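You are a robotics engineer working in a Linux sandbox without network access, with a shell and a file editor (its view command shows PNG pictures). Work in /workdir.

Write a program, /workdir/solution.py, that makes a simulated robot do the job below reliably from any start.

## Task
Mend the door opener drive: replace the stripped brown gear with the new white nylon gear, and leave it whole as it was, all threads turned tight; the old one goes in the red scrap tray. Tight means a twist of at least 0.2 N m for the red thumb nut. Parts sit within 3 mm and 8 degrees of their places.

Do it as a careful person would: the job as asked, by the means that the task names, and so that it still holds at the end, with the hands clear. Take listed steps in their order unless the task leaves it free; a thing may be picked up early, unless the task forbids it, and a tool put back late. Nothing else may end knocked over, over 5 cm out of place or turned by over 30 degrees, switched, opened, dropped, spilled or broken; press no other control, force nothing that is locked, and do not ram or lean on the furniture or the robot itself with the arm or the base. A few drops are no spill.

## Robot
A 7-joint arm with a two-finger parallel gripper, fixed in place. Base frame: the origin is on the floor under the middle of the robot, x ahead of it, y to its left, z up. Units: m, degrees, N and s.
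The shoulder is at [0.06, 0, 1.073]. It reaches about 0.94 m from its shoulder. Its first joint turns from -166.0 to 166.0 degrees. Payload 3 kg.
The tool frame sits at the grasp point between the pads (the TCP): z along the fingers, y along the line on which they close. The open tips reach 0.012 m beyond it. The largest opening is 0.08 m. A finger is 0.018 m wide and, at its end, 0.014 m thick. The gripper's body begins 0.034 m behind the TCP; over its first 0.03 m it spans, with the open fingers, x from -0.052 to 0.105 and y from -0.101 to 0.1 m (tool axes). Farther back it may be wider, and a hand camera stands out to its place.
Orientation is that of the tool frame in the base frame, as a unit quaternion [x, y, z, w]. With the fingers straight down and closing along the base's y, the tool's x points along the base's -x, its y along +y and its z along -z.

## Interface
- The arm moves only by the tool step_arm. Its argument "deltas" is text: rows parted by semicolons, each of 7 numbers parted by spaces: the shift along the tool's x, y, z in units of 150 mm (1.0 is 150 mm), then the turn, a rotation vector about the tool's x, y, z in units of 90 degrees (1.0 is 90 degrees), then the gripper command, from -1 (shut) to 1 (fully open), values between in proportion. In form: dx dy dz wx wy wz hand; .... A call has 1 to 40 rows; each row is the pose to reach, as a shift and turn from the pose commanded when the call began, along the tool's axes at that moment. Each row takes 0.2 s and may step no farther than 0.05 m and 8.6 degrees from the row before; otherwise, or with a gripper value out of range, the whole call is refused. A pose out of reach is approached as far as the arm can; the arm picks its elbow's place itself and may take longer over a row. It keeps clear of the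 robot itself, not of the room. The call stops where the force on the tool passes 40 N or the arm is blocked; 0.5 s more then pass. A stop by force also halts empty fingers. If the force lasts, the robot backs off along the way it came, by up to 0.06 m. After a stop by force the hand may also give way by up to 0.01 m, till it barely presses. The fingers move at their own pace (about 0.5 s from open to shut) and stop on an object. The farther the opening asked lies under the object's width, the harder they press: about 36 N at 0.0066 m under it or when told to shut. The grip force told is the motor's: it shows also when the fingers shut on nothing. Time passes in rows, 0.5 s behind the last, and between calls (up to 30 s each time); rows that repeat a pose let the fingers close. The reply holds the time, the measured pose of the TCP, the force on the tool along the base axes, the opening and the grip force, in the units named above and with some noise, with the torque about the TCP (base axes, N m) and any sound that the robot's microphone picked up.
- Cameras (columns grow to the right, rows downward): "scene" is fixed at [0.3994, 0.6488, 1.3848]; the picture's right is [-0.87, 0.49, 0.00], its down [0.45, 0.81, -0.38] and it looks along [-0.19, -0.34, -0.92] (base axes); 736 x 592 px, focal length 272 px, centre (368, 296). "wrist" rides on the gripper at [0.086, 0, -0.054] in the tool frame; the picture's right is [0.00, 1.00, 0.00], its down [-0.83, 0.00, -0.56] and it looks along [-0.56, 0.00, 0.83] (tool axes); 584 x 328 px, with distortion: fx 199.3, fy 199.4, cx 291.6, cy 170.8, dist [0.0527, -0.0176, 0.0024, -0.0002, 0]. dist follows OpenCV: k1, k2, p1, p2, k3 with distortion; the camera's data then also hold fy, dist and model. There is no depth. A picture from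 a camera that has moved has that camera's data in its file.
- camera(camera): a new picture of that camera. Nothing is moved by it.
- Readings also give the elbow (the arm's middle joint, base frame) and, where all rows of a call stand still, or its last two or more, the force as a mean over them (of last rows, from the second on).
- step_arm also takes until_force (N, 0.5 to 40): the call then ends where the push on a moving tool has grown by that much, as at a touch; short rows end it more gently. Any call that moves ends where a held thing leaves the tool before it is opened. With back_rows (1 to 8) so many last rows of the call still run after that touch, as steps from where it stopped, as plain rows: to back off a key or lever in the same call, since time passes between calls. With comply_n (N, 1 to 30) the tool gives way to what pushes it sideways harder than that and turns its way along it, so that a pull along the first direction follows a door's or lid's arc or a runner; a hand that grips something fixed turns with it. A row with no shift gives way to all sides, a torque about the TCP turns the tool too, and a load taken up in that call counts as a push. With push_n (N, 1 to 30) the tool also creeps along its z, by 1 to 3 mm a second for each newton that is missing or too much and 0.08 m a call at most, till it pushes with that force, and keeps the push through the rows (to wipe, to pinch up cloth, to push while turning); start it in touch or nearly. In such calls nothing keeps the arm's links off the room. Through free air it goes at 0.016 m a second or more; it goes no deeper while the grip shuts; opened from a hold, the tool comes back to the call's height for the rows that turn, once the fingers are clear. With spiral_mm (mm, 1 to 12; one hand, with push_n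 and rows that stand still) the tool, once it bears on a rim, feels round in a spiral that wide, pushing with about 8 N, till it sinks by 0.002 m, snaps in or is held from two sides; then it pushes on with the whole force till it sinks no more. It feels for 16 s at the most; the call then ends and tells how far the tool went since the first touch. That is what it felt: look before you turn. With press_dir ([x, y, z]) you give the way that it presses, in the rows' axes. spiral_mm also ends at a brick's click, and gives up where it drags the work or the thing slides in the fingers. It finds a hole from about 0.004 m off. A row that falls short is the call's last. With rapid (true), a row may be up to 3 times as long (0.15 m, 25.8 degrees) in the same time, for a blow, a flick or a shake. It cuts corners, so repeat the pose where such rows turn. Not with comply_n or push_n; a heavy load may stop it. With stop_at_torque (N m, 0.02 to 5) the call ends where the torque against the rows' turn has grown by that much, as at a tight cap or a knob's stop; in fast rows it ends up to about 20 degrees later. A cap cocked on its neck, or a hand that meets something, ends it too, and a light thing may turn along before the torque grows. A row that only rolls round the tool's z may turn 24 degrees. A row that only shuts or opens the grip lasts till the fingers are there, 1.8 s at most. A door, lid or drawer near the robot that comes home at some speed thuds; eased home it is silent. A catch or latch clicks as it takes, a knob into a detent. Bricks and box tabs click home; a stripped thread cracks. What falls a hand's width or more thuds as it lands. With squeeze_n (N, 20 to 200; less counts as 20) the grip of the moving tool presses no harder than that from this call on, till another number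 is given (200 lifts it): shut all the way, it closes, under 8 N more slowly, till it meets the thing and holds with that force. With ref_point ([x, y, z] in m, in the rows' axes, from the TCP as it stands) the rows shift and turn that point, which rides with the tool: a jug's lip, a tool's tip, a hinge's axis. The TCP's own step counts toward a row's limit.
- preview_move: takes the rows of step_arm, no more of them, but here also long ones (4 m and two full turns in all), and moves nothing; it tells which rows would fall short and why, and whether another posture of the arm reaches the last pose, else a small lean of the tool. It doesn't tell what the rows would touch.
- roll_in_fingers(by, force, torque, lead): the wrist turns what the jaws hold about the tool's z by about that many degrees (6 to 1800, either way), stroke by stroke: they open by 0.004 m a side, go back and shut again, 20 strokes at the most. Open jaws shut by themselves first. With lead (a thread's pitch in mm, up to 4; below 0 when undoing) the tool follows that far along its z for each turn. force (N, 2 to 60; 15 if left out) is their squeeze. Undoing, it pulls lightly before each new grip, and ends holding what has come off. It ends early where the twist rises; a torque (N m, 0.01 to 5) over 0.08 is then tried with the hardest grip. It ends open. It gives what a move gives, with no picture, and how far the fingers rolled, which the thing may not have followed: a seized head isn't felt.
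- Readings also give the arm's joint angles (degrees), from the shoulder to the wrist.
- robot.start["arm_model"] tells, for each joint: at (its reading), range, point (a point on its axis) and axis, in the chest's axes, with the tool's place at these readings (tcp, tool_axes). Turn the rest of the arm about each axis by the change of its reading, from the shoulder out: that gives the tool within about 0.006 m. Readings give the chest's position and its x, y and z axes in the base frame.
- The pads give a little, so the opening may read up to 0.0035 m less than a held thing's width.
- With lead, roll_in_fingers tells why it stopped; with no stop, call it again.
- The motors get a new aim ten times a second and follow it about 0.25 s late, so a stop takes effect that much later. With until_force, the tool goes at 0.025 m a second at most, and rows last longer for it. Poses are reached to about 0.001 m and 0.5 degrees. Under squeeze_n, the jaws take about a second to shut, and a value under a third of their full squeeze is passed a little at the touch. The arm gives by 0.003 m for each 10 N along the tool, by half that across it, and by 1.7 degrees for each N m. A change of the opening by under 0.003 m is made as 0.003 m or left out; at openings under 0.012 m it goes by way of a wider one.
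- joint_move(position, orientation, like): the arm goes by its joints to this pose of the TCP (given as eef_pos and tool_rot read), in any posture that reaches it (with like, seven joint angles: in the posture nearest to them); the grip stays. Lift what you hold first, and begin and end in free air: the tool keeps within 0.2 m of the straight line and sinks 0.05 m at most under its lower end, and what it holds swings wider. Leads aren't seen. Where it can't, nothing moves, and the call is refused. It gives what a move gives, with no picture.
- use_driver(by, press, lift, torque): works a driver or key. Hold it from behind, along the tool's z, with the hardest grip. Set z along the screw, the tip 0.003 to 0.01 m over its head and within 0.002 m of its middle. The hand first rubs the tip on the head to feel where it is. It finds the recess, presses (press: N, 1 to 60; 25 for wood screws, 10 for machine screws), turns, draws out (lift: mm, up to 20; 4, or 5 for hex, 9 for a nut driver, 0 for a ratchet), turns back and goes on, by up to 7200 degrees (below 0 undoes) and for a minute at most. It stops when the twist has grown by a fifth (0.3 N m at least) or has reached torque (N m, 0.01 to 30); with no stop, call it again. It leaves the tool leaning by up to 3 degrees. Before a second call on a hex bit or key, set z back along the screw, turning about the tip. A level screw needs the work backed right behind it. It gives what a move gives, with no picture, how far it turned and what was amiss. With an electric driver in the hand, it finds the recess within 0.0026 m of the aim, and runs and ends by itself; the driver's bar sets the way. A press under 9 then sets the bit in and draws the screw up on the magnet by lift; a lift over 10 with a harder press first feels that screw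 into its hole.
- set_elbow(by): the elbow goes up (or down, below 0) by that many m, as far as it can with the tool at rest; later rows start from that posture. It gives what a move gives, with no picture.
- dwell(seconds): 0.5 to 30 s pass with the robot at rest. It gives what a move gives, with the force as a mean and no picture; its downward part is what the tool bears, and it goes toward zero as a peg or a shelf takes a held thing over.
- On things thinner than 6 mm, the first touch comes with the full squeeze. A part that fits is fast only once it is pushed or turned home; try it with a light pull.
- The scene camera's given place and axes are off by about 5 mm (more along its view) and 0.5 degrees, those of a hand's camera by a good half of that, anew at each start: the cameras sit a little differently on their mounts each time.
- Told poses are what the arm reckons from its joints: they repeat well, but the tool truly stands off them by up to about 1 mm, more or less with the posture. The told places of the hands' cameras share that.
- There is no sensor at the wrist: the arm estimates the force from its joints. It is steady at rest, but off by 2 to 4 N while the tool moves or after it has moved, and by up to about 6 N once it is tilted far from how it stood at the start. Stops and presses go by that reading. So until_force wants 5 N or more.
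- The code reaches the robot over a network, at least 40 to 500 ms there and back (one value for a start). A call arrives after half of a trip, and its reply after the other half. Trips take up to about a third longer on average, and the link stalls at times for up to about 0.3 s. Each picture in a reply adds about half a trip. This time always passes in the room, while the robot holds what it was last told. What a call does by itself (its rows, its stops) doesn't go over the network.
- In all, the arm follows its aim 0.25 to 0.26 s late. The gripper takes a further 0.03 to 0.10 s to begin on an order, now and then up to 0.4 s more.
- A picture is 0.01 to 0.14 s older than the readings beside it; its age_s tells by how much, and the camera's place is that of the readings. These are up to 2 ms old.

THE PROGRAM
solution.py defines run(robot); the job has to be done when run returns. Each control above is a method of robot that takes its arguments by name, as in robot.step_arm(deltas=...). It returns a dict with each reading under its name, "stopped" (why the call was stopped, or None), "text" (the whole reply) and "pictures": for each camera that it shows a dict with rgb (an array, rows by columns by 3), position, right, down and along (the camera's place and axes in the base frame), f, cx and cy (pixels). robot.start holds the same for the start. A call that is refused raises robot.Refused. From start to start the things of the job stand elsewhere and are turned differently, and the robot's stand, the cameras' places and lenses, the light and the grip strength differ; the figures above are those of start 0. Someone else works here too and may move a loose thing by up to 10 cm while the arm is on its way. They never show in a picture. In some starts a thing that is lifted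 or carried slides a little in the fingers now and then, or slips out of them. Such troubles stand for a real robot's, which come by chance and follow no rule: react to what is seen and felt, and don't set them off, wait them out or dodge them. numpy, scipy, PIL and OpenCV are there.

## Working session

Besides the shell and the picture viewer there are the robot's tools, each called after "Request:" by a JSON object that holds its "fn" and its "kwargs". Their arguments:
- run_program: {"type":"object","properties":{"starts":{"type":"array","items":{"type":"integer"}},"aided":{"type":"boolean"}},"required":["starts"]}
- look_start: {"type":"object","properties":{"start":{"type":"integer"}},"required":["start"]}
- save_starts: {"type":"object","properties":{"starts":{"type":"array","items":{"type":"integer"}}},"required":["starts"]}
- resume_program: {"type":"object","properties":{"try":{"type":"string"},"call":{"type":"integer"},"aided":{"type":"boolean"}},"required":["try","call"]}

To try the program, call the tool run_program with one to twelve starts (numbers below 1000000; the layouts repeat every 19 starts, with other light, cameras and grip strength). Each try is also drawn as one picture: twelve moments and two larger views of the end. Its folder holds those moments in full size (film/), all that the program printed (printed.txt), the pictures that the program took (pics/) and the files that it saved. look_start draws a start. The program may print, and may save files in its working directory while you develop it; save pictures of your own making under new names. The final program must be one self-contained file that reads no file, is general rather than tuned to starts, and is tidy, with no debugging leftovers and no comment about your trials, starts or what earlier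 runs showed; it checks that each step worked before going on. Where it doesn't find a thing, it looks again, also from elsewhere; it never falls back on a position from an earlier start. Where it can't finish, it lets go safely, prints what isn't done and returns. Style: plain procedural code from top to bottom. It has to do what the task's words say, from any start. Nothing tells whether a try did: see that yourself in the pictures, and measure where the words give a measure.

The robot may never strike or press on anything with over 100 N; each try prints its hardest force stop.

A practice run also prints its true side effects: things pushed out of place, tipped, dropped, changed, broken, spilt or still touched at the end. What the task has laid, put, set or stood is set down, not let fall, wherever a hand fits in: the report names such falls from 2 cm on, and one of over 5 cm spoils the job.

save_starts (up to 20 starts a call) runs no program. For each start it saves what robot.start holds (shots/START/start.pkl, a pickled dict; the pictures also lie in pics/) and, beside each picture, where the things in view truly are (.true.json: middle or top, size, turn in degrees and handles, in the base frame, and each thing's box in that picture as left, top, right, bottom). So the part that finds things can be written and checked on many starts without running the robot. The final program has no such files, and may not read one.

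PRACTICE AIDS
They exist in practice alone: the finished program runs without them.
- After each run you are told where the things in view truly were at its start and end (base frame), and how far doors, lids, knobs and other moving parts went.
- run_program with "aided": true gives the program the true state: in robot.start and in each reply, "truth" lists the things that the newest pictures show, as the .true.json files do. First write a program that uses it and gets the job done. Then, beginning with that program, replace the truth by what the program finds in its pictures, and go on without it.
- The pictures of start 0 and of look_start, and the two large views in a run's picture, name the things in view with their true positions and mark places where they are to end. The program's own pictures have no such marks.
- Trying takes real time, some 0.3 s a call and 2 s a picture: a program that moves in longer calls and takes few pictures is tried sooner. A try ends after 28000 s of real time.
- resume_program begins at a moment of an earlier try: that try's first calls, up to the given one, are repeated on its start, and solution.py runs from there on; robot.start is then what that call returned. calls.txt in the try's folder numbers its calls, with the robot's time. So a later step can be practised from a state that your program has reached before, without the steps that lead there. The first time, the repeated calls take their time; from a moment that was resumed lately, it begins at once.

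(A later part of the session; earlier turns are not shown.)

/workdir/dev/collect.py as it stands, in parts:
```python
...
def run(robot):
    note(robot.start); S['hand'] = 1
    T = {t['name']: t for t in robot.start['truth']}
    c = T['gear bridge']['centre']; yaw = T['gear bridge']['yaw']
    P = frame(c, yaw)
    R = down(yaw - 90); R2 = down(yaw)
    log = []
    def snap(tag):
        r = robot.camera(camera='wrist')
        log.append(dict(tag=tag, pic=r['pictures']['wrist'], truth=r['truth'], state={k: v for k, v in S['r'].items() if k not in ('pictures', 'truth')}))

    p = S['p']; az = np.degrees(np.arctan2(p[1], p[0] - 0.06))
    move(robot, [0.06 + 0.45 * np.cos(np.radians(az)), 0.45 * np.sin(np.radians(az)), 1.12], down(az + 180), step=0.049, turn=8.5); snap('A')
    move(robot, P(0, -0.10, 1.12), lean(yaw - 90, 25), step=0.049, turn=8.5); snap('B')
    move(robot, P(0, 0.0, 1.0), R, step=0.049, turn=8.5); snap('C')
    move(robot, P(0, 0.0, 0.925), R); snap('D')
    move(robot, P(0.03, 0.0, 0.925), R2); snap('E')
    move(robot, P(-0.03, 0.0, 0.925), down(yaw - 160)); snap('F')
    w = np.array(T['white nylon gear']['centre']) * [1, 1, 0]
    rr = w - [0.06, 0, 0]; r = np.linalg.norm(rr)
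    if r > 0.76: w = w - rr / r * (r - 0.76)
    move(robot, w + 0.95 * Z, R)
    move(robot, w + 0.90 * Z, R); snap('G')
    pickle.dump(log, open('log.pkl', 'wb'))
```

View /workdir/pics/m.png

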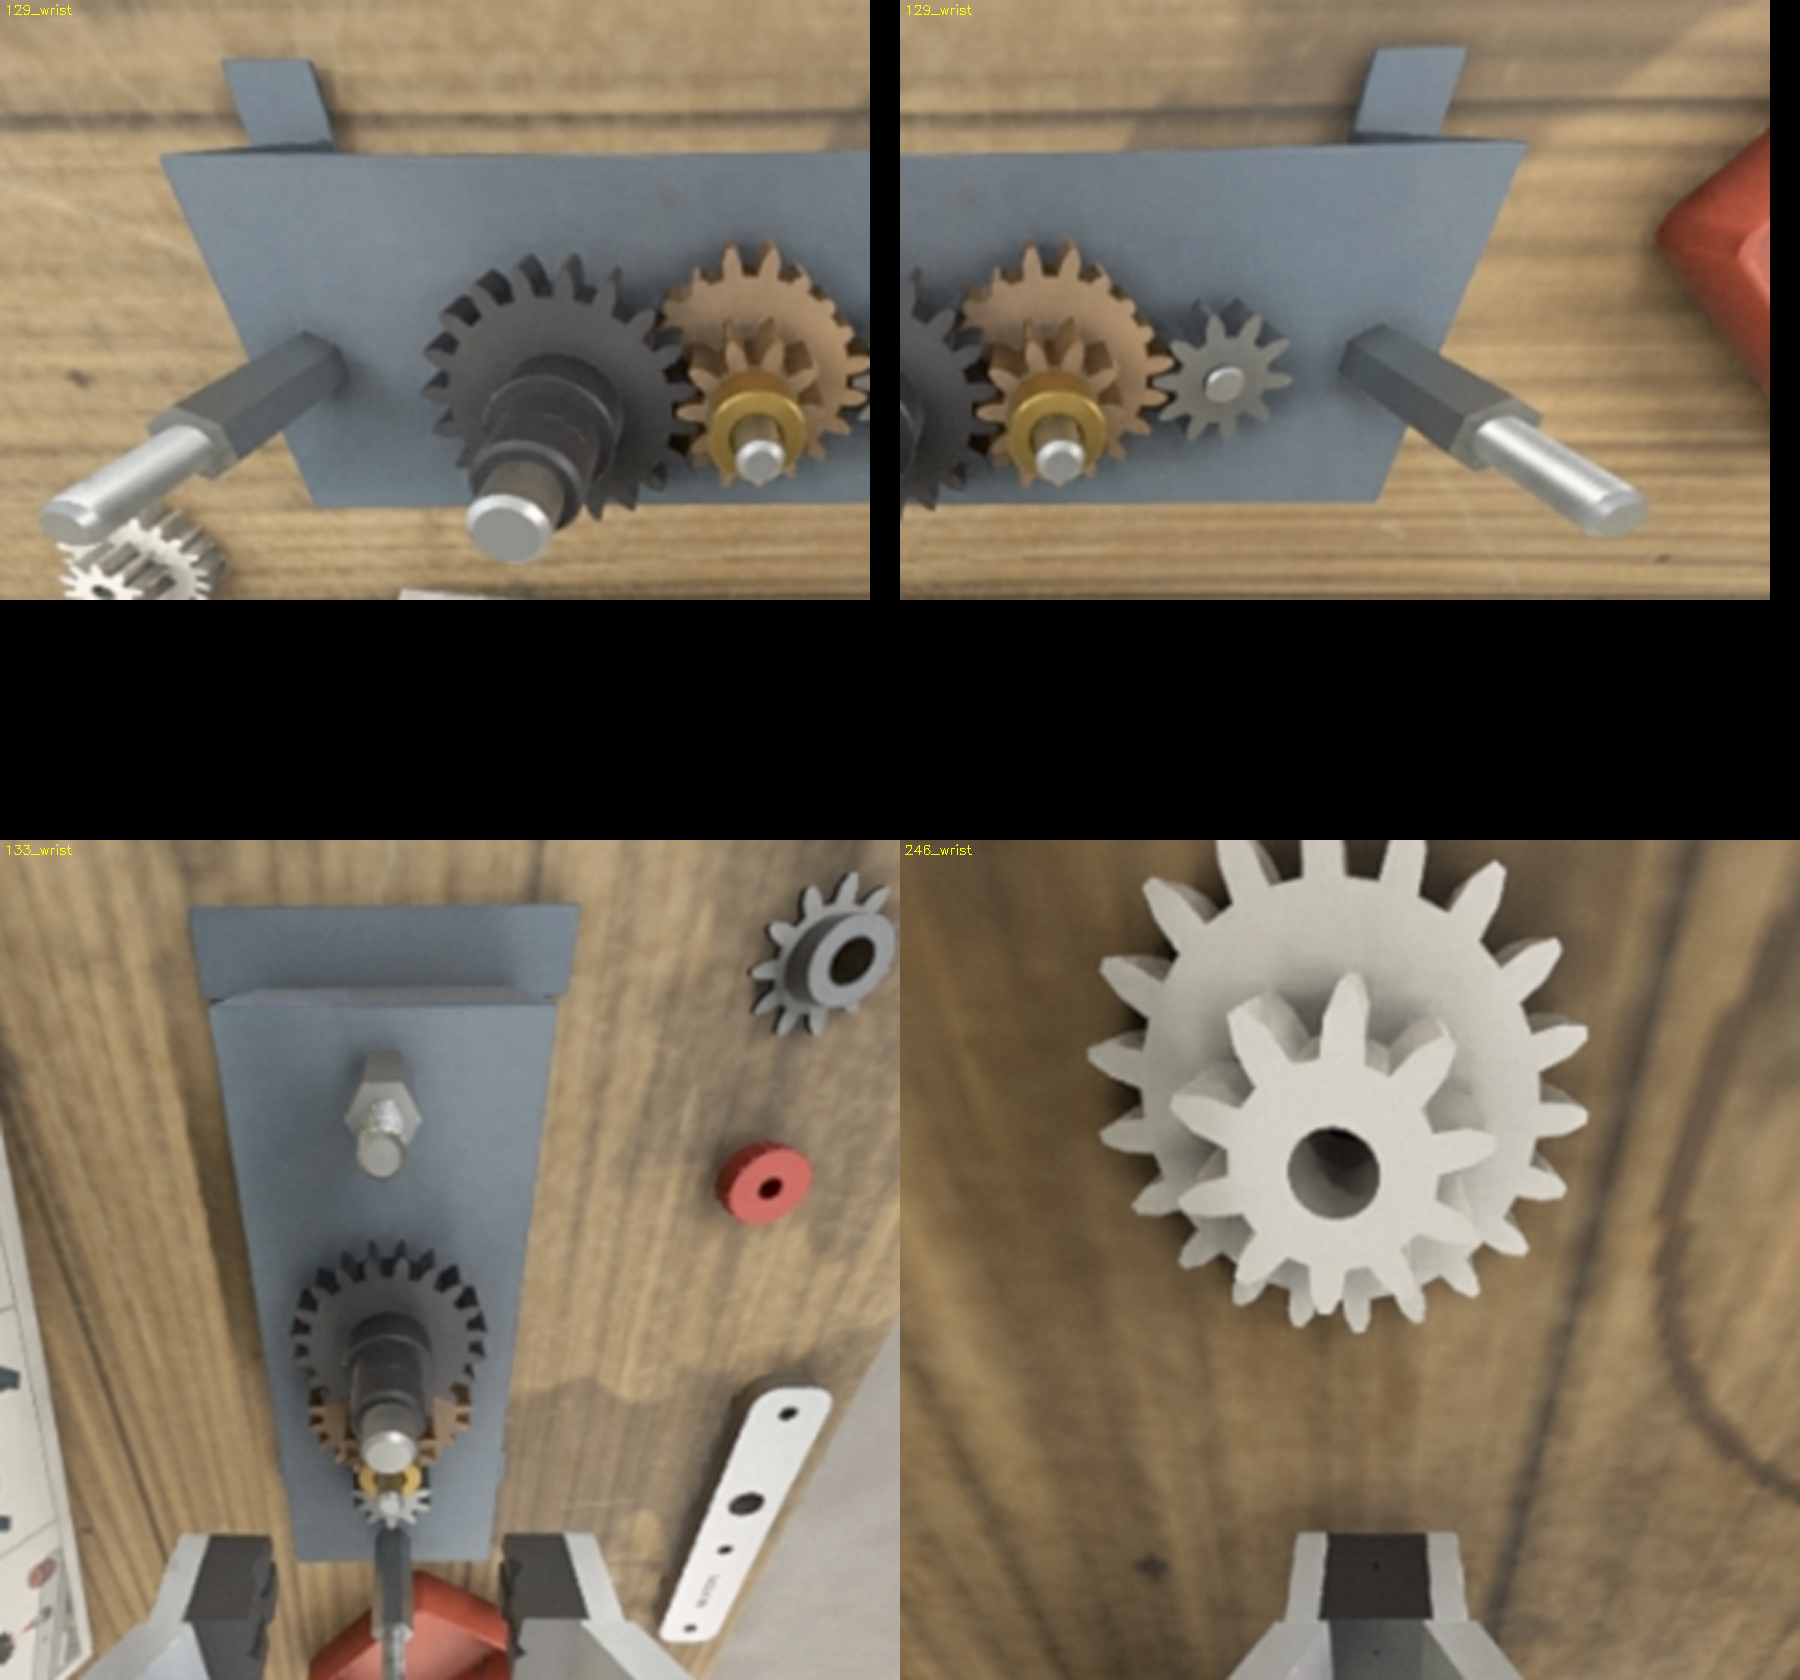

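```bash
mkdir -p /workdir/dev && cd /workdir && cat > dev/v.py <<'E'
import cv2
import numpy as np
from scipy.spatial.transform import Rotation

BENCH = 0.74
MM = 0.001

def frame(x, y, z, yaw=0.0):
    pose = np.eye(4)
    pose[:3, :3] = Rotation.from_euler('z', yaw, degrees=True).as_matrix()
    pose[:3, 3] = x, y, z
    return pose

def twist(six):
    pose = np.eye(4)
    pose[:3, :3] = Rotation.from_rotvec(six[3:], degrees=True).as_matrix()
    pose[:3, 3] = six[:3]
    return pose

def apply(pose, points):
    return np.asarray(points, float) @ pose[:3, :3].T + pose[:3, 3]

def yaw_of(pose):
    return np.degrees(np.arctan2(pose[1, 0], pose[0, 0]))

def outline(corners, z, spacing=2.5):
    corners = np.asarray(corners, float)
    rows = []
    for a, b in zip(corners, np.roll(corners, -1, 0)):
        length = np.linalg.norm(b - a)
        n = int(np.ceil(length / spacing))
        rows += [[*(a + (b - a) * (i + 0.5) / n) * MM, z * MM, *(b - a) / length, 0] for i in range(n)]
    return rows

def circle(diameter, z, u=0.0):
    turns = np.linspace(0, 2 * np.pi, max(16, int(diameter * 1.5)), endpoint=False)
    return [[(u + diameter / 2 * np.cos(a)) * MM, diameter / 2 * np.sin(a) * MM, z * MM, -np.sin(a), np.cos(a), 0] for a in turns]

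def rectangle(length, width, z, u=0.0, corner=0.0, spacing=3.0):
    arc = np.linspace(0, 90, 7 if corner else 1)
    corners = []
    for k, (su, sv) in enumerate([(1, 1), (-1, 1), (-1, -1), (1, -1)]):
        for a in np.radians(arc + 90 * k):
            corners.append([u + su * (length / 2 - corner) + corner * np.cos(a), sv * (width / 2 - corner) + corner * np.sin(a)])
    return outline(corners, z, spacing)

def teeth(count, root, tip, z, phase=0.0, foot=1.7, head=0.6):
    corners = []
    for a in np.radians(phase + np.arange(count) * 360 / count):
        for radius, side in ((root, -foot), (tip, -head), (tip, head), (root, foot)):
            corners.append([radius * np.cos(a) - side * np.sin(a), radius * np.sin(a) + side * np.cos(a)])
    return outline(corners, z, 4.0)

def box(length, width, low, high, u=0.0, corner=0.0):
    return np.array([u, length / 2, width / 2, corner, low, high]) * MM

def drum(diameter, low, high, u=0.0):
    return box(diameter, diameter, low, high, u, diameter / 2)

def gap_to(solids, points):
    """Signed distance of points (..., 3) to each solid: (..., solids)."""
    u, a, b, corner, low, high = np.asarray(solids).T
    du = np.abs(points[..., 0, None] - u) - a + corner
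    dv = np.abs(points[..., 1, None]) - b + corner
    side = np.hypot(np.maximum(du, 0), np.maximum(dv, 0)) + np.minimum(np.maximum(du, dv), 0) - corner
    dz = np.maximum(low - points[..., 2, None], points[..., 2, None] - high)
    return np.hypot(np.maximum(side, 0), np.maximum(dz, 0)) + np.minimum(np.maximum(side, dz), 0)

def project(view, points, mount):
    local = apply(np.linalg.inv(view['camera'] @ mount), points)
    depth = np.maximum(local[..., 2], 1e-3)
    x, y = local[..., 0] / depth, local[..., 1] / depth
    k1, k2, p1, p2, k3 = view['dist']
    r2 = np.minimum(x * x + y * y, 3.5)
    gain = 1 + r2 * (k1 + r2 * (k2 + r2 * k3))
    xd = x * gain + 2 * p1 * x * y + p2 * (r2 + 2 * x * x)
    yd = y * gain + 2 * p2 * x * y + p1 * (r2 + 2 * y * y)
    return np.stack([view['f'] * xd + view['cx'], view['fy'] * yd + view['cy']], -1)

def sample(image, pixels):
    flat = np.ascontiguousarray(pixels, np.float32).reshape(-1, pixels.shape[-2], 2)
    values = cv2.remap(image, flat, None, cv2.INTER_LINEAR, borderMode=cv2.BORDER_CONSTANT)
    return values.reshape(pixels.shape[:-1] + image.shape[2:])

def make_view(picture, tool=None, opening=0.08):
    camera = np.eye(4)
    camera[:3, :3] = Rotation.from_matrix(np.column_stack([picture['right'], picture['down'], picture['along']])).as_matrix()
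    camera[:3, 3] = picture['position']
    view = {key: picture[key] for key in ('f', 'fy', 'cx', 'cy', 'dist')}
    view.update(camera=camera, rgb=np.asarray(picture['rgb'], np.float32), tool=tool, opening=opening)
    return view
E
cat > dev/d.py <<'E'
import json, pickle, cv2, numpy as np, sys
sys.path.insert(0, '/workdir/dev'); sys.path.insert(0, '/workdir')
from scipy.spatial.transform import Rotation
al = np.array([-0.56, 0, 0.83]); al /= np.linalg.norm(al)
def load(path):
    j = json.load(open(path + '.json'))
    j['rgb'] = cv2.cvtColor(cv2.imread(path + '.png'), cv2.COLOR_BGR2RGB)
    return j
def toolpose(st):
    T = np.eye(4); T[:3, :3] = Rotation.from_quat(st['tool_rot']).as_matrix(); T[:3, 3] = st['eef_pos']; return T
def log(s):
    return pickle.load(open(f'/workdir/runs/{"011" if s <= 12 else "012"}_start{s}/log.pkl', 'rb'))
def draw(view, px, scale=3, box=None, col=(0, 255, 0), gamma=1.0, extra=()):
    im = (255 * (view['rgb'][..., ::-1] / 255.) ** gamma).astype(np.uint8)
    if box is None:
        lo = np.maximum(px.min(0) - 12, 0).astype(int); hi = np.minimum(px.max(0) + 12, [584, 328]).astype(int); box = (*lo, *hi)
    x0, y0, x1, y1 = box
    im = cv2.resize(im[y0:y1, x0:x1], None, fx=scale, fy=scale, interpolation=cv2.INTER_CUBIC)
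    for pp, c in [(px, col)] + list(extra):
        for p in pp:
            q = ((p - [x0, y0] + 0.5) * scale - 0.5) * 16
            cv2.circle(im, (int(q[0]), int(q[1])), 20, c, -1, cv2.LINE_AA, 4)
    return im
def sheet(ims, out='/workdir/pics/m.png', width=1900):
    rows, cur = [], []
    for i in ims:
        if cur and sum(c.shape[1] for c in cur) + i.shape[1] > width: rows.append(cur); cur = []
        cur.append(i)
    rows.append(cur); R = []
    for r in rows:
        h = max(i.shape[0] for i in r)
        R.append(np.hstack([cv2.copyMakeBorder(i, 0, h - i.shape[0], 0, 2, 0) for i in r]))
    w = max(r.shape[1] for r in R)
    cv2.imwrite(out, np.vstack([cv2.copyMakeBorder(r, 0, 2, 0, w - r.shape[1], 0) for r in R]))
E
python3 - <<'E'
import sys; sys.path.insert(0,'/workdir/dev')
from d import *; from v import *
# nominal camera in the tool frame, over many pictures
Ms=[]
for s in range(1,20):
    for l in log(s):
        v=make_view(l['pic']); M=np.linalg.inv(toolpose(l['state']))@v['camera']; Ms.append(M)
        if s in(1,2): print(l['tag'],np.round(M[:3,3]*1000,1),np.round(Rotation.from_matrix(M[:3,:3]).as_rotvec(degrees=True),2),l['pic']['age_s'])
Ms=np.array(Ms); print(np.round(np.median(Ms,0),4))
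E
```

```text
A [ 87.3  -0.7 -53.7] [-26.73 -26.69  86.95] 0.027
B [ 86.4  -2.2 -52.7] [-26.67 -26.46  86.94] 0.039
C [ 87.   -0.8 -52.9] [-26.89 -26.72  87.07] 0.04
D [ 87.4  -0.5 -53.2] [-26.78 -26.68  87.05] 0.048
E [ 87.3  -0.3 -53.4] [-26.77 -26.76  87.2 ] 0.024
F [ 87.5  -0.4 -53.1] [-26.8  -26.84  87.1 ] 0.037
G [ 87.4  -0.7 -53.2] [-26.78 -26.86  87.01] 0.04
A [ 86.7  -0.4 -54. ] [-26.76 -26.67  86.95] 0.031
B [ 85.4  -0.8 -53.4] [-26.58 -26.67  87.15] 0.027
C [ 86.8  -0.6 -54. ] [-26.81 -26.84  87.03] 0.028
D [ 86.7  -0.5 -54.1] [-26.73 -26.86  86.97] 0.051
E [ 86.8  -0.7 -53.9] [-26.84 -26.53  86.93] 0.051
F [ 86.8   0.1 -54.1] [-26.82 -26.91  87.04] 0.041
G [ 86.6  -0.2 -53.5] [-26.71 -26.76  87.01] 0.036
[[-1.000e-04 -8.270e-01 -5.622e-01  8.680e-02]
 [ 1.000e+00 -1.000e-04 -2.000e-04 -4.000e-04]
 [ 0.000e+00 -5.622e-01  8.270e-01 -5.370e-02]
 [ 0.000e+00  0.000e+00  0.000e+00  1.000e+00]]
```

```bash
cd /workdir && python3 - <<'E'
import sys; sys.path.insert(0,'/workdir/dev')
from d import *; from v import *
Ms=[]
for s in range(19):
    st=pickle.load(open(f'/workdir/shots/{s}/start.pkl','rb'))
    v=make_view(st['pictures']['wrist']); M=np.linalg.inv(toolpose(st))@v['camera']; Ms.append(M)
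    print(np.round(M[:3,3]*1000,1),np.round(Rotation.from_matrix(M[:3,:3]).as_rotvec(degrees=True),2),st['tool_rot'])
print(np.round(np.mean(Ms,0),5))
E
cat >> dev/v.py <<'E'

def pack(solids, *edges):
    return {'solids': np.array(solids), 'edges': np.array([row for rows in edges for row in rows])}

def finger_mask(view, mount):
    mask = np.zeros(view['rgb'].shape[:2], np.uint8)
    half = view['opening'] / 2
    for side in (1, -1):
        for (y0, y1, x0, z0), (y2, y3, x1, z1) in (((-1.5, 15, 10, 13), (-1.5, 17, 11, -11)), ((2, 17, 11, -9), (4, 40, 16, -34))):
            corners = [[sx * x, side * (half / MM + y), z] for sx in (1, -1) for ys, x, z in (((y0, y1), x0, z0), ((y2, y3), x1, z1)) for y in ys]
            pixels = project(view, apply(view['tool'], np.array(corners) * MM), mount)
            cv2.fillConvexPoly(mask, cv2.convexHull(np.round(pixels).astype(np.int32)), 1)
    return mask

def in_sight(view, points, scene, mount):
    """scene: list of (pose, solids)"""
    pixels = project(view, points, mount)
    free = np.ones(view['rgb'].shape[:2], np.float32)
    if view.get('tool') is not None:
        free = 1 - finger_mask(view, mount).astype(np.float32)
    free = cv2.erode(free, np.ones((5, 5)), borderValue=0)
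    seen = sample(free, pixels[None])[0] > 0.99
    rays = (view['camera'] @ mount)[:3, 3] - points
    rays /= np.linalg.norm(rays, axis=1, keepdims=True)
    steps = np.arange(0.002, 0.13, 0.002)
    path = points[:, None] + rays[:, None] * steps[:, None]
    for pose, solids in scene:
        seen &= gap_to(solids, apply(np.linalg.inv(pose), path)).min((1, 2)) > 0.0001
    return seen

def normals_of(view, points, tangents, mount):
    pixels = project(view, points, mount)
    along = project(view, points + 1e-4 * tangents, mount) - pixels
    along /= np.linalg.norm(along, axis=-1, keepdims=True) + 1e-12
    return pixels, np.stack([along[..., 1], -along[..., 0]], -1)

def edge_offsets(view, pixels, normals, reach):
    if 'soft' not in view:
        view['soft'] = cv2.GaussianBlur(np.sqrt(view['rgb'] + 10), (0, 0), 0.7)
    steps = np.arange(-reach - 1, reach + 1.01, 0.5)
    profile = sample(view['soft'], pixels[:, None] + normals[:, None] * steps[:, None])
    slope = np.linalg.norm(profile[:, 2:] - profile[:, :-2], axis=2)
    left, middle, right = slope[:, :-2], slope[:, 1:-1], slope[:, 2:]
    peaks = np.where((middle >= left) & (middle > right), middle, 0)
    rows = np.arange(len(pixels))
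    best = (np.sqrt(peaks) * np.exp(-0.5 * (steps[2:-2] / reach) ** 2)).argmax(1)
    l, m, r = left[rows, best], middle[rows, best], right[rows, best]
    shift = np.clip(0.25 * (r - l) / np.maximum(2 * m - l - r, 1e-6), -0.5, 0.5)
    return steps[2:-2][best] + shift, np.clip(peaks[rows, best] / 0.8, 0, 1) ** 2
E
cat > dev/dims.py <<'E'
import sys; sys.path.insert(0,'/workdir/dev')
from d import *; from v import *
D0=dict(dl=212,dw=80,dz=70,fl=252,fw=120,fz=3,fi=106,bl=208,bw=36,bz=124,bc=14,nd=27.5,nz=142,nb=8.5,nu=89,hd=24,hz=148,hb=12.5,ou=26.5,mu=-11.5,mb=8.5)
def model(D):
    g={}
    g['deck']=rectangle(D['dl'],D['dw'],D['dz'])
    f=np.array(rectangle(D['fl'],D['fw'],D['fz'])); g['feet']=f[np.abs(f[:,0])>0.108]
    g['bridge']=rectangle(D['bl'],D['bw'],D['bz'],corner=D['bc'])
    g['nut']=circle(D['nd'],D['nz'],D['nu'])+circle(D['nd'],D['nz'],-D['nu'])
    g['nutb']=circle(D['nb'],D['nz'],D['nu'])+circle(D['nb'],D['nz'],-D['nu'])
    g['hub']=circle(D['hd'],D['hz'],D['ou']); g['hubb']=circle(D['hb'],D['hz'],D['ou'])
    g['hole']=circle(D['mb'],D['bz'],D['mu'])
    sol=[box(D['dl'],D['dw'],0,D['dz']),box(D['bl'],D['bw'],112,D['bz'],corner=D['bc']),drum(D['nd'],124,D['nz'],89),drum(D['nd'],124,D['nz'],-89),drum(D['hd'],130,D['hz'],26.5),drum(43,130,134,26.5),drum(54,87,100,26.5),drum(54,72,86,-11.5),drum(14,70,112,89),drum(14,70,112,-89)]
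    return {k:np.array(v) for k,v in g.items()},np.array(sol)
def calib(views,pose,g,sol,mount=np.eye(4),reaches=(8,5,3,2,1.5,1.5)):
    E=np.vstack(list(g.values())); lab=np.concatenate([[k]*len(v) for k,v in g.items()])
    sig=np.array([.01,.01,1e-7,1e-5,1e-5,5,.003,.003,.003,.35,.35,.35]); th=np.zeros(12)
    for reach in reaches:
        P=pose@twist(th[:6]); M=mount@twist(th[6:]); A=[];b=[];out=[]
        for v in views:
            pts=apply(P,E[:,:3]); s=in_sight(v,pts,[(P,sol)],M)
            px,n=normals_of(v,pts[s],E[s,3:]@P[:3,:3].T,M); off,w=edge_offsets(v,px,n,reach)
            J=[]
            for k in range(12):
                t=th.copy(); t[k]+=sig[k]*1e-3
                J.append(((project(v,apply(pose@twist(t[:6]),E[s,:3]),mount@twist(t[6:]))-px)*n).sum(1)*1e3)
            ww=np.sqrt(w/(1+(off/(0.25*reach))**2))
            A.append(np.array(J).T*ww[:,None]); b.append(off*ww); out.append((s,px,n,off,w))
        A=np.vstack(A);b=np.concatenate(b)
        th+=sig*np.linalg.solve(A.T@A+np.eye(12),A.T@b-th/sig)
    return pose@twist(th[:6]),mount@twist(th[6:]),th,out,lab
if __name__=='__main__':
    g,sol=model(D0); ims=[]
    for s in (1,3):
        L=log(s); T={t['name']:t for t in L[2]['truth']}['gear bridge']
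        views=[make_view(l['pic'],toolpose(l['state'])) for l in L[2:6]]
        P,M,th,out,lab=calib(views,frame(*T['centre'][:2],BENCH,T['yaw']),g,sol)
        print(np.round(th[:3]*1000,2),np.round(th[5],2),np.round(th[6:9]*1000,2),np.round(th[9:],2))
        if s==1:
            for v,o in zip(views,out):
                v['rgb']=v['rgb']*(1-0.4*finger_mask(v,M)[...,None]*np.array([1,0,0]))
                ims.append(draw(v,o[1],3,box=(0,0,584,328) if v is views[1] else None))
    sheet(ims)
E
python3 dev/dims.py
```

```text
[ 86.5  -0.5 -53.7] [-26.72 -26.75  87.01] [-0.004, 1.0, 0.003, 0.001]
[ 87.4  -0.2 -53.5] [-26.7  -26.72  87.07] [0.0, 1.0, 0.0, 0.001]
[ 86.5  -0.5 -53.7] [-26.81 -26.82  87.03] [0.0, 1.0, 0.0, 0.0]
[ 86.5  -0.5 -53.8] [-26.69 -26.81  87.04] [0.001, 1.0, 0.002, -0.001]
[ 87.    0.1 -53.7] [-26.87 -26.84  87.05] [0.0, 1.0, 0.0, 0.0]
[ 86.8  -0.3 -53.5] [-26.82 -26.82  87.04] [-0.001, 1.0, 0.0, 0.0]
[ 86.7  -0.4 -53.8] [-26.79 -26.85  87.04] [0.0, 1.0, 0.0, 0.0]
[ 86.8  -0.3 -53.8] [-26.79 -26.7   87.21] [0.0, 1.0, -0.001, 0.0]
[ 86.9  -0.4 -53.2] [-26.79 -26.81  87.13] [0.0, 1.0, 0.0, 0.0]
[ 86.6  -0.5 -53.9] [-26.85 -26.76  87.04] [0.001, 1.0, -0.001, 0.0]
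[ 86.8  -0.5 -53.8] [-26.9  -26.76  87.08] [0.001, 1.0, 0.001, 0.0]
[ 86.6  -0.5 -53.4] [-26.92 -26.81  87.16] [0.0, 1.0, -0.001, 0.0]
[ 86.7  -0.4 -53.9] [-26.72 -26.78  87.08] [0.0, 1.0, 0.0, 0.0]
[ 86.8  -0.3 -53.7] [-26.8  -26.86  87.06] [0.0, 1.0, 0.0, 0.0]
[ 86.7  -0.4 -53.8] [-26.8  -26.73  87.06] [-0.001, 1.0, 0.0, 0.001]
[ 86.7  -0.1 -53.6] [-26.74 -26.82  87.02] [0.0, 1.0, 0.0, 0.0]
[ 86.5  -0.3 -53.5] [-26.68 -26.86  87.03] [0.0, 1.0, 0.0, 0.0]
[ 86.5  -0.5 -53.7] [-26.77 -26.62  87.08] [0.0, 1.0, 0.0, 0.0]
[ 86.5  -0.1 -53.9] [-26.78 -26.84  87.18] [0.0, 1.0, -0.001, 0.0]
[[ 2.0000e-05 -8.2709e-01 -5.6207e-01  8.6710e-02]
 [ 1.0000e+00  4.0000e-05 -1.0000e-05 -3.5000e-04]
 [ 3.0000e-05 -5.6207e-01  8.2709e-01 -5.3680e-02]
 [ 0.0000e+00  0.0000e+00  0.0000e+00  1.0000e+00]]
[-0.09 -0.98  0.  ] 0.44 [ 0.54 -3.12  0.64] [-1.59  0.06 -0.2 ]
[ 0.61 -0.25  0.  ] -0.04 [-2.21  0.8   1.52] [ 0.    0.13 -0.21]
```

View /workdir/pics/m.png

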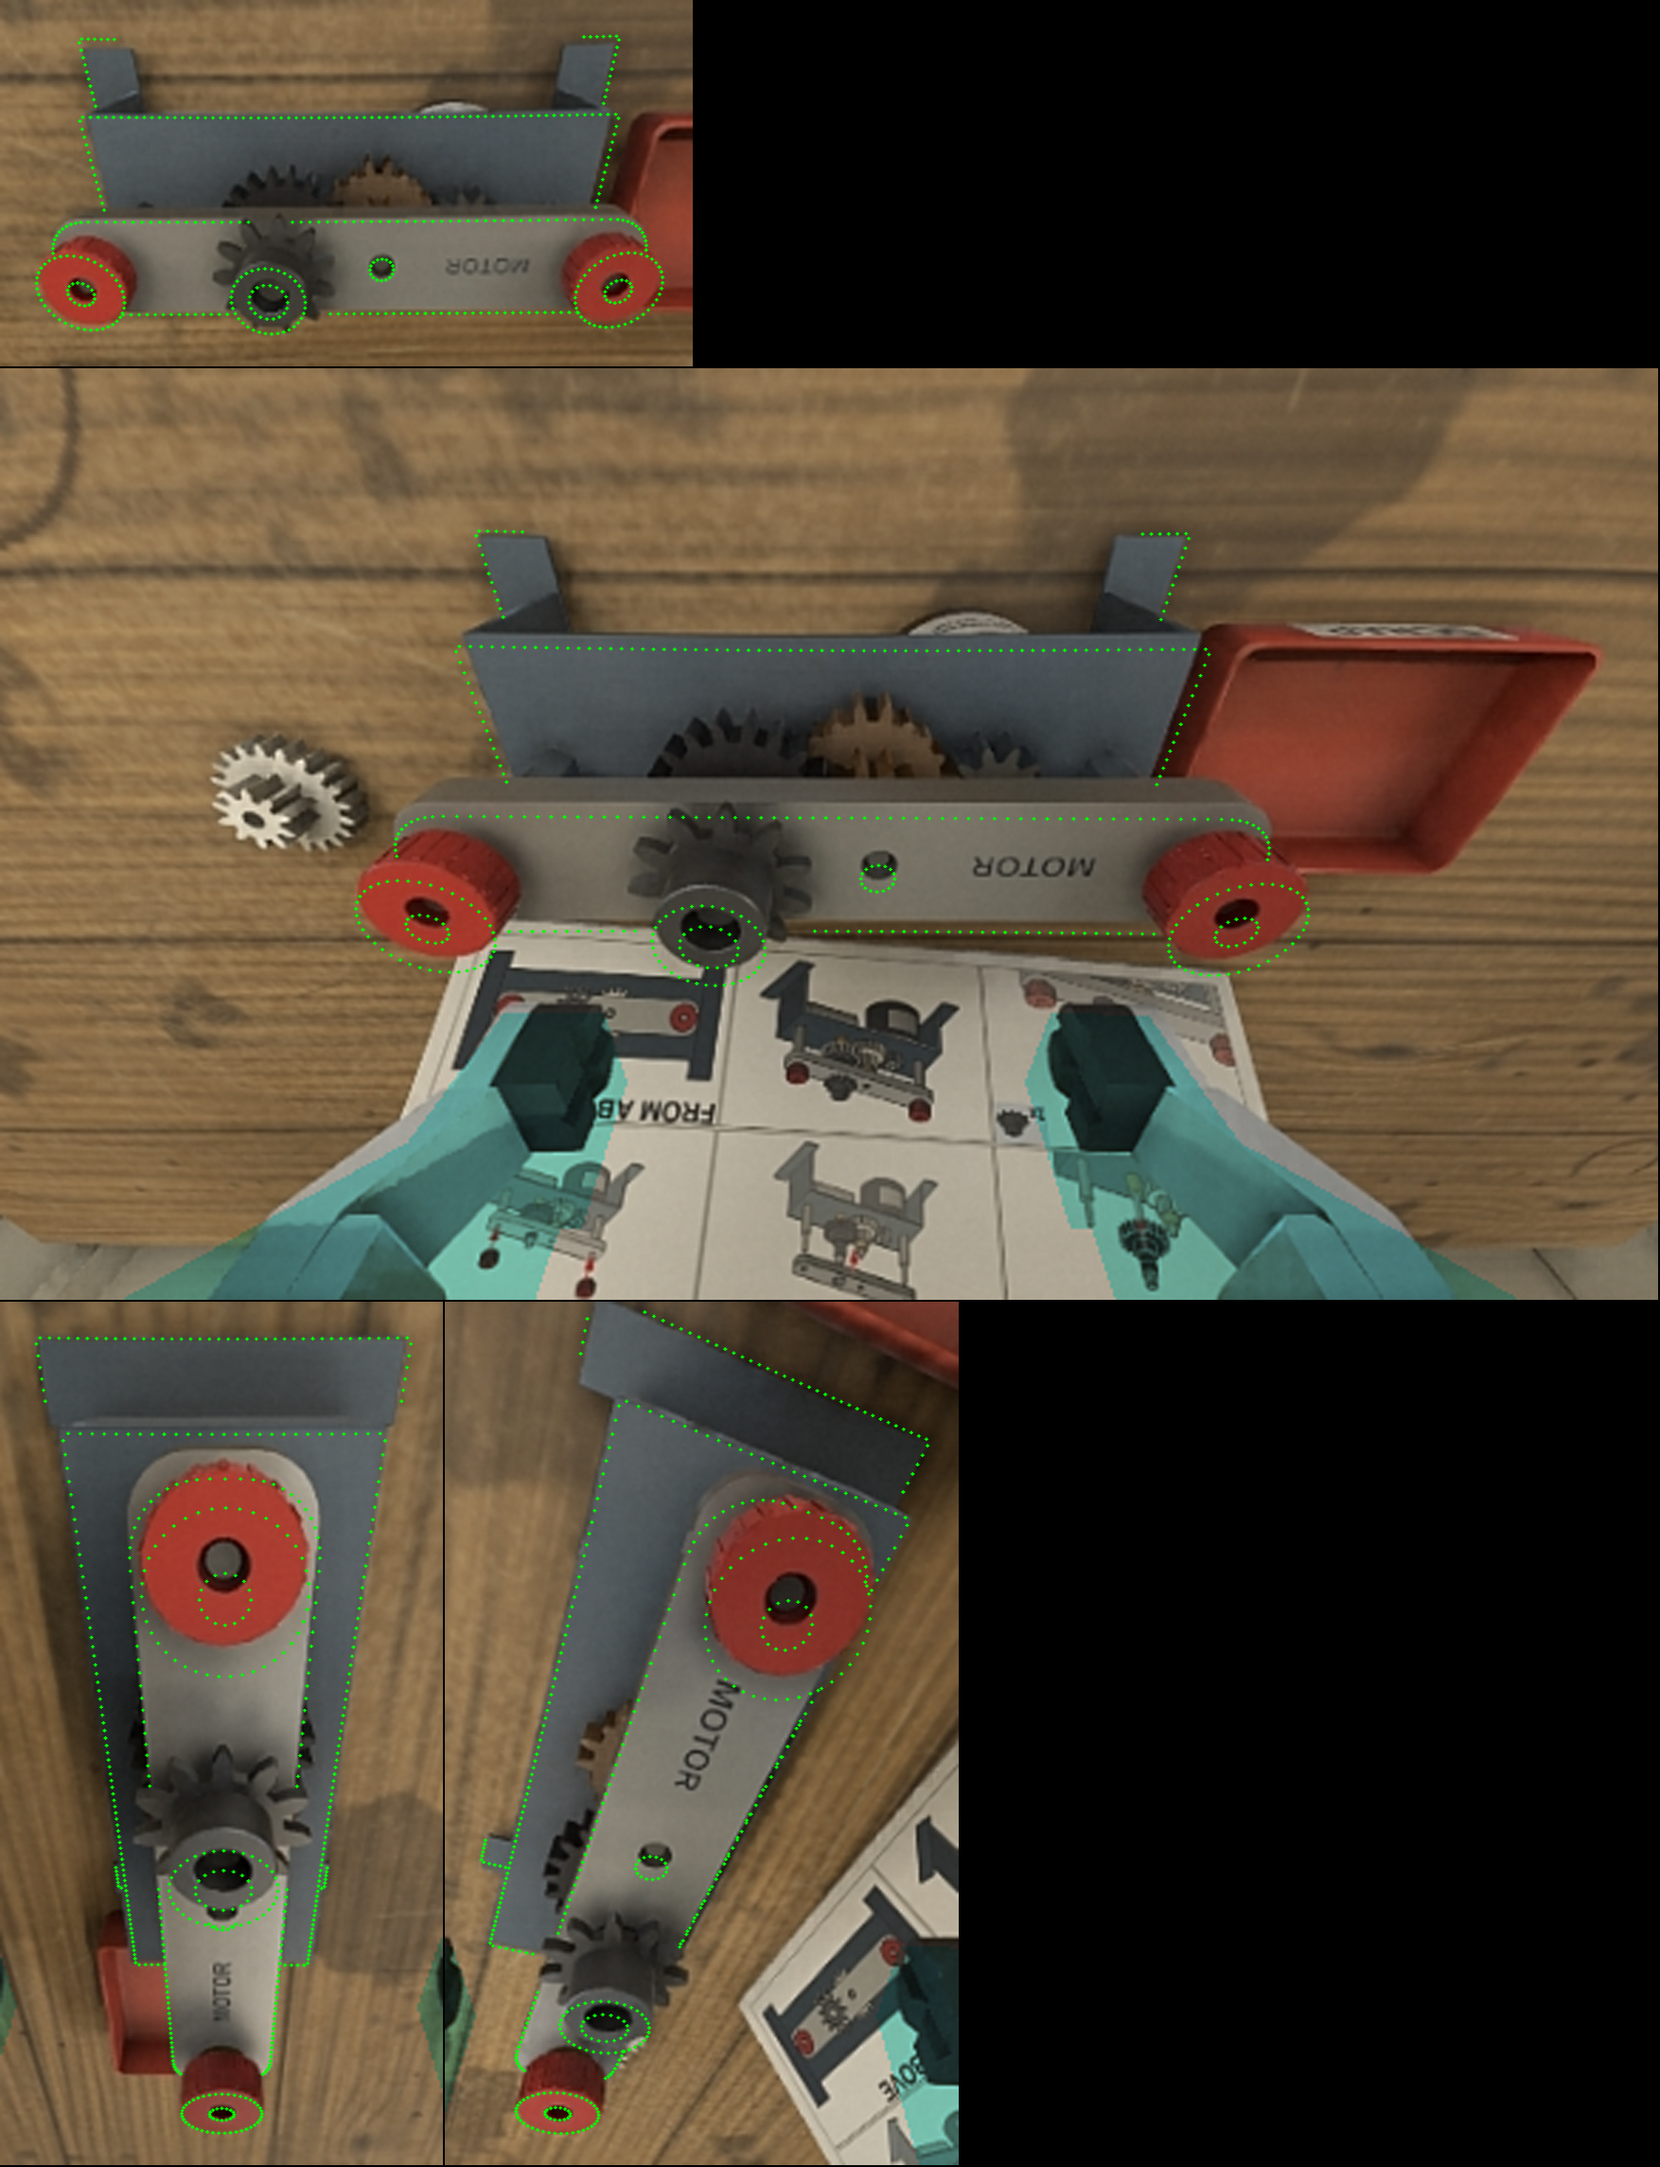

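```bash
cd /workdir && cat >> dev/v.py <<'E'

def edge_field(view, blur):
    if blur not in view:
        soft = cv2.GaussianBlur(np.sqrt(view['rgb'] + 10), (0, 0), 0.8)
        gx, gy = cv2.Sobel(soft, cv2.CV_32F, 1, 0) / 8, cv2.Sobel(soft, cv2.CV_32F, 0, 1) / 8
        xx, yy, xy = (gx * gx).sum(2), (gy * gy).sum(2), (gx * gy).sum(2)
        field = np.dstack([xx - yy, 2 * xy]) / (xx + yy + 0.25 ** 2)[..., None]
        view[blur] = cv2.GaussianBlur(field, (0, 0), blur)
    return view[blur]

def edge_support(view, points, tangents, mount, blur):
    pixels, n = normals_of(view, points, tangents, mount)
    field = sample(edge_field(view, blur), pixels)
    return field[..., 0] * (n[..., 0] ** 2 - n[..., 1] ** 2) + field[..., 1] * 2 * n[..., 0] * n[..., 1]
E
cat >> dev/dims.py <<'E'
E
python3 - <<'E'
import re
s=open('/workdir/dev/dims.py').read()
s=s[:s.index("if __name__")]
s+='''
def coarse(v,pose,g,sol,M=np.eye(4),rad=0.010,step=0.001):
    E=np.vstack(list(g.values())); s=in_sight(v,apply(pose,E[:,:3]),[(pose,sol)],M); E=E[s]
    a=np.arange(-rad,rad+1e-9,step); sh=np.array([[x,y,0] for x in a for y in a])
    sc=edge_support(v,apply(pose,E[:,:3])[None]+sh[:,None],E[:,3:]@pose[:3,:3].T,M,1.0).mean(1)
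    return frame(*sh[sc.argmax()])@pose, sc.max()
def joint(views,pose,g,sol):
    E=np.vstack(list(g.values()))
    own=[coarse(v,pose,g,sol)[0] for v in views]
    from scipy.optimize import least_squares
    sig=np.array([.01,.01,1e-7,1e-5,1e-5,5,.003,.003,.003,.35,.35,.35])
    ss=[in_sight(v,apply(o,E[:,:3]),[(o,sol)],np.eye(4)) for v,o in zip(views,own)]
    tg=[project(v,apply(o,E[s,:3]),np.eye(4))[::20] for v,o,s in zip(views,own,ss)]
    def res(x):
        t=x*sig
        return np.concatenate([x]+[(project(v,apply(pose@twist(t[:6]),E[s,:3][::20]),twist(t[6:]))-q).ravel()/3 for v,s,q in zip(views,ss,tg)])
    t=least_squares(res,np.zeros(12)).x*sig
    return calib(views,pose@twist(t[:6]),g,sol,twist(t[6:]),reaches=(3,3,2,1.5,1.5))
def six(M): return np.r_[M[:3,3]*1000,Rotation.from_matrix(M[:3,:3]).as_rotvec(degrees=True)]
MT=np.array([[0,-0.82709,-0.56207,0.08671],[1,0,0,-0.00035],[0,-0.56207,0.82709,-0.05368],[0,0,0,1]])
def mv(pic,opening=0.08):
    v=make_view(pic,None,opening); v['tool']=v['camera']@np.linalg.inv(MT); return v
if __name__=='__main__':
    np.set_printoptions(precision=2,suppress=True,linewidth=200)
    g,sol=model(D0); ims=[]; R={}
    for s in range(1,20):
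        L=log(s); T={t['name']:t for t in L[2]['truth']}['gear bridge']
        views=[mv(l['pic']) for l in L[2:6]]
        P0=frame(*T['centre'][:2],BENCH,T['yaw'])
        P,M,th,out,lab=joint(views,P0,g,sol); R[s]=(P,M)
        print(s,six(np.linalg.inv(P0)@P)[[0,1,5]],six(M),np.array([np.sqrt(np.average(o[3]**2,weights=o[4])) for o in out]))
        if s==1:
            for v,o in zip(views,out):
                v['rgb']=v['rgb']*(1-0.4*finger_mask(v,M)[...,None]*np.array([1,0,0]))
                ims.append(draw(v,o[1],3,box=(0,0,584,328) if v is views[1] else None))
    sheet(ims); pickle.dump(R,open('/workdir/dev/cal.pkl','wb'))
'''
open('/workdir/dev/dims.py','w').write(s)
E
time python3 dev/dims.py
```

```text
1 [ 0.39 -0.3   0.92] [-1.05  4.67  0.93 -0.02  0.39 -0.52] [0.76 0.77 0.76 0.66]
2 [0.63 0.18 0.5 ] [ 0.28  0.2   3.09 -0.04  0.1  -0.1 ] [0.64 0.67 0.75 0.58]
3 [ 0.73 -0.26  0.02] [-2.25  0.89  1.55  0.03  0.09 -0.27] [0.55 0.62 0.72 0.65]
4 [0.37 0.33 0.4 ] [ 1.24  3.71  4.33 -0.32  0.1  -0.03] [0.7  0.66 0.81 0.65]
5 [-0.16  0.23  0.32] [-1.64 -1.42  3.11  0.19  0.28 -0.02] [0.7  0.82 0.77 0.7 ]
6 [-0.67 -0.28  0.15] [-0.43  1.54  3.8  -0.23  0.13 -0.24] [0.56 0.63 0.74 0.6 ]
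7 [ 0.2  -0.49  0.66] [-0.96  1.51 -1.84 -0.16  0.22 -0.56] [0.76 0.73 0.79 0.89]
8 [-0.04 -0.33  0.55] [-0.75  3.99  0.5  -0.21  0.4  -0.55] [0.7  0.86 0.9  0.88]
9 [-0.34 -0.33  0.4 ] [ 0.13  3.05  1.7  -0.28  0.54  0.25] [0.65 0.66 0.79 0.6 ]
10 [0.56 0.43 0.47] [-2.91  0.58 -2.43  0.04  0.23 -0.43] [0.76 0.8  0.79 0.74]
11 [ 0.47 -0.3   0.66] [-2.4   3.76  2.91 -0.04  0.21 -0.16] [0.64 0.78 0.84 0.65]
12 [ 0.29 -0.42  0.72] [-0.68 -0.31 -2.22 -0.25  0.47 -0.66] [0.74 0.83 0.78 0.68]
13 [-0.09  0.37  0.22] [-0.25 -0.69 -1.76 -0.2   0.12  0.11] [0.76 0.79 0.74 0.78]
14 [-1.89 -0.41  0.84] [-2.18  1.59 -0.78  0.1   0.5  -0.59] [0.77 0.86 0.91 0.87]
15 [ 0.19 -1.09  0.56] [-0.52  2.65  2.38 -0.03  0.11 -0.36] [0.72 0.69 0.81 0.59]
16 [-1.05 -0.81  0.61] [ 1.44  3.27  0.6   0.08  0.18 -0.41] [0.85 0.91 0.83 0.83]
17 [-0.28  0.42  0.44] [-0.72  0.61  4.9  -0.08 -0.04 -0.29] [0.64 0.85 0.9  1.01]
18 [-0.39 -0.27  0.79] [-0.25  1.36  0.3   0.07  0.39 -0.44] [0.64 0.67 0.71 0.61]
19 [-0.6  -0.73  0.46] [ 0.07  2.81  0.12  0.01  0.19 -0.35] [0.65 0.68 0.74 0.61]
real	0m17.770s
user	0m12.933s
sys	0m2.596s
```

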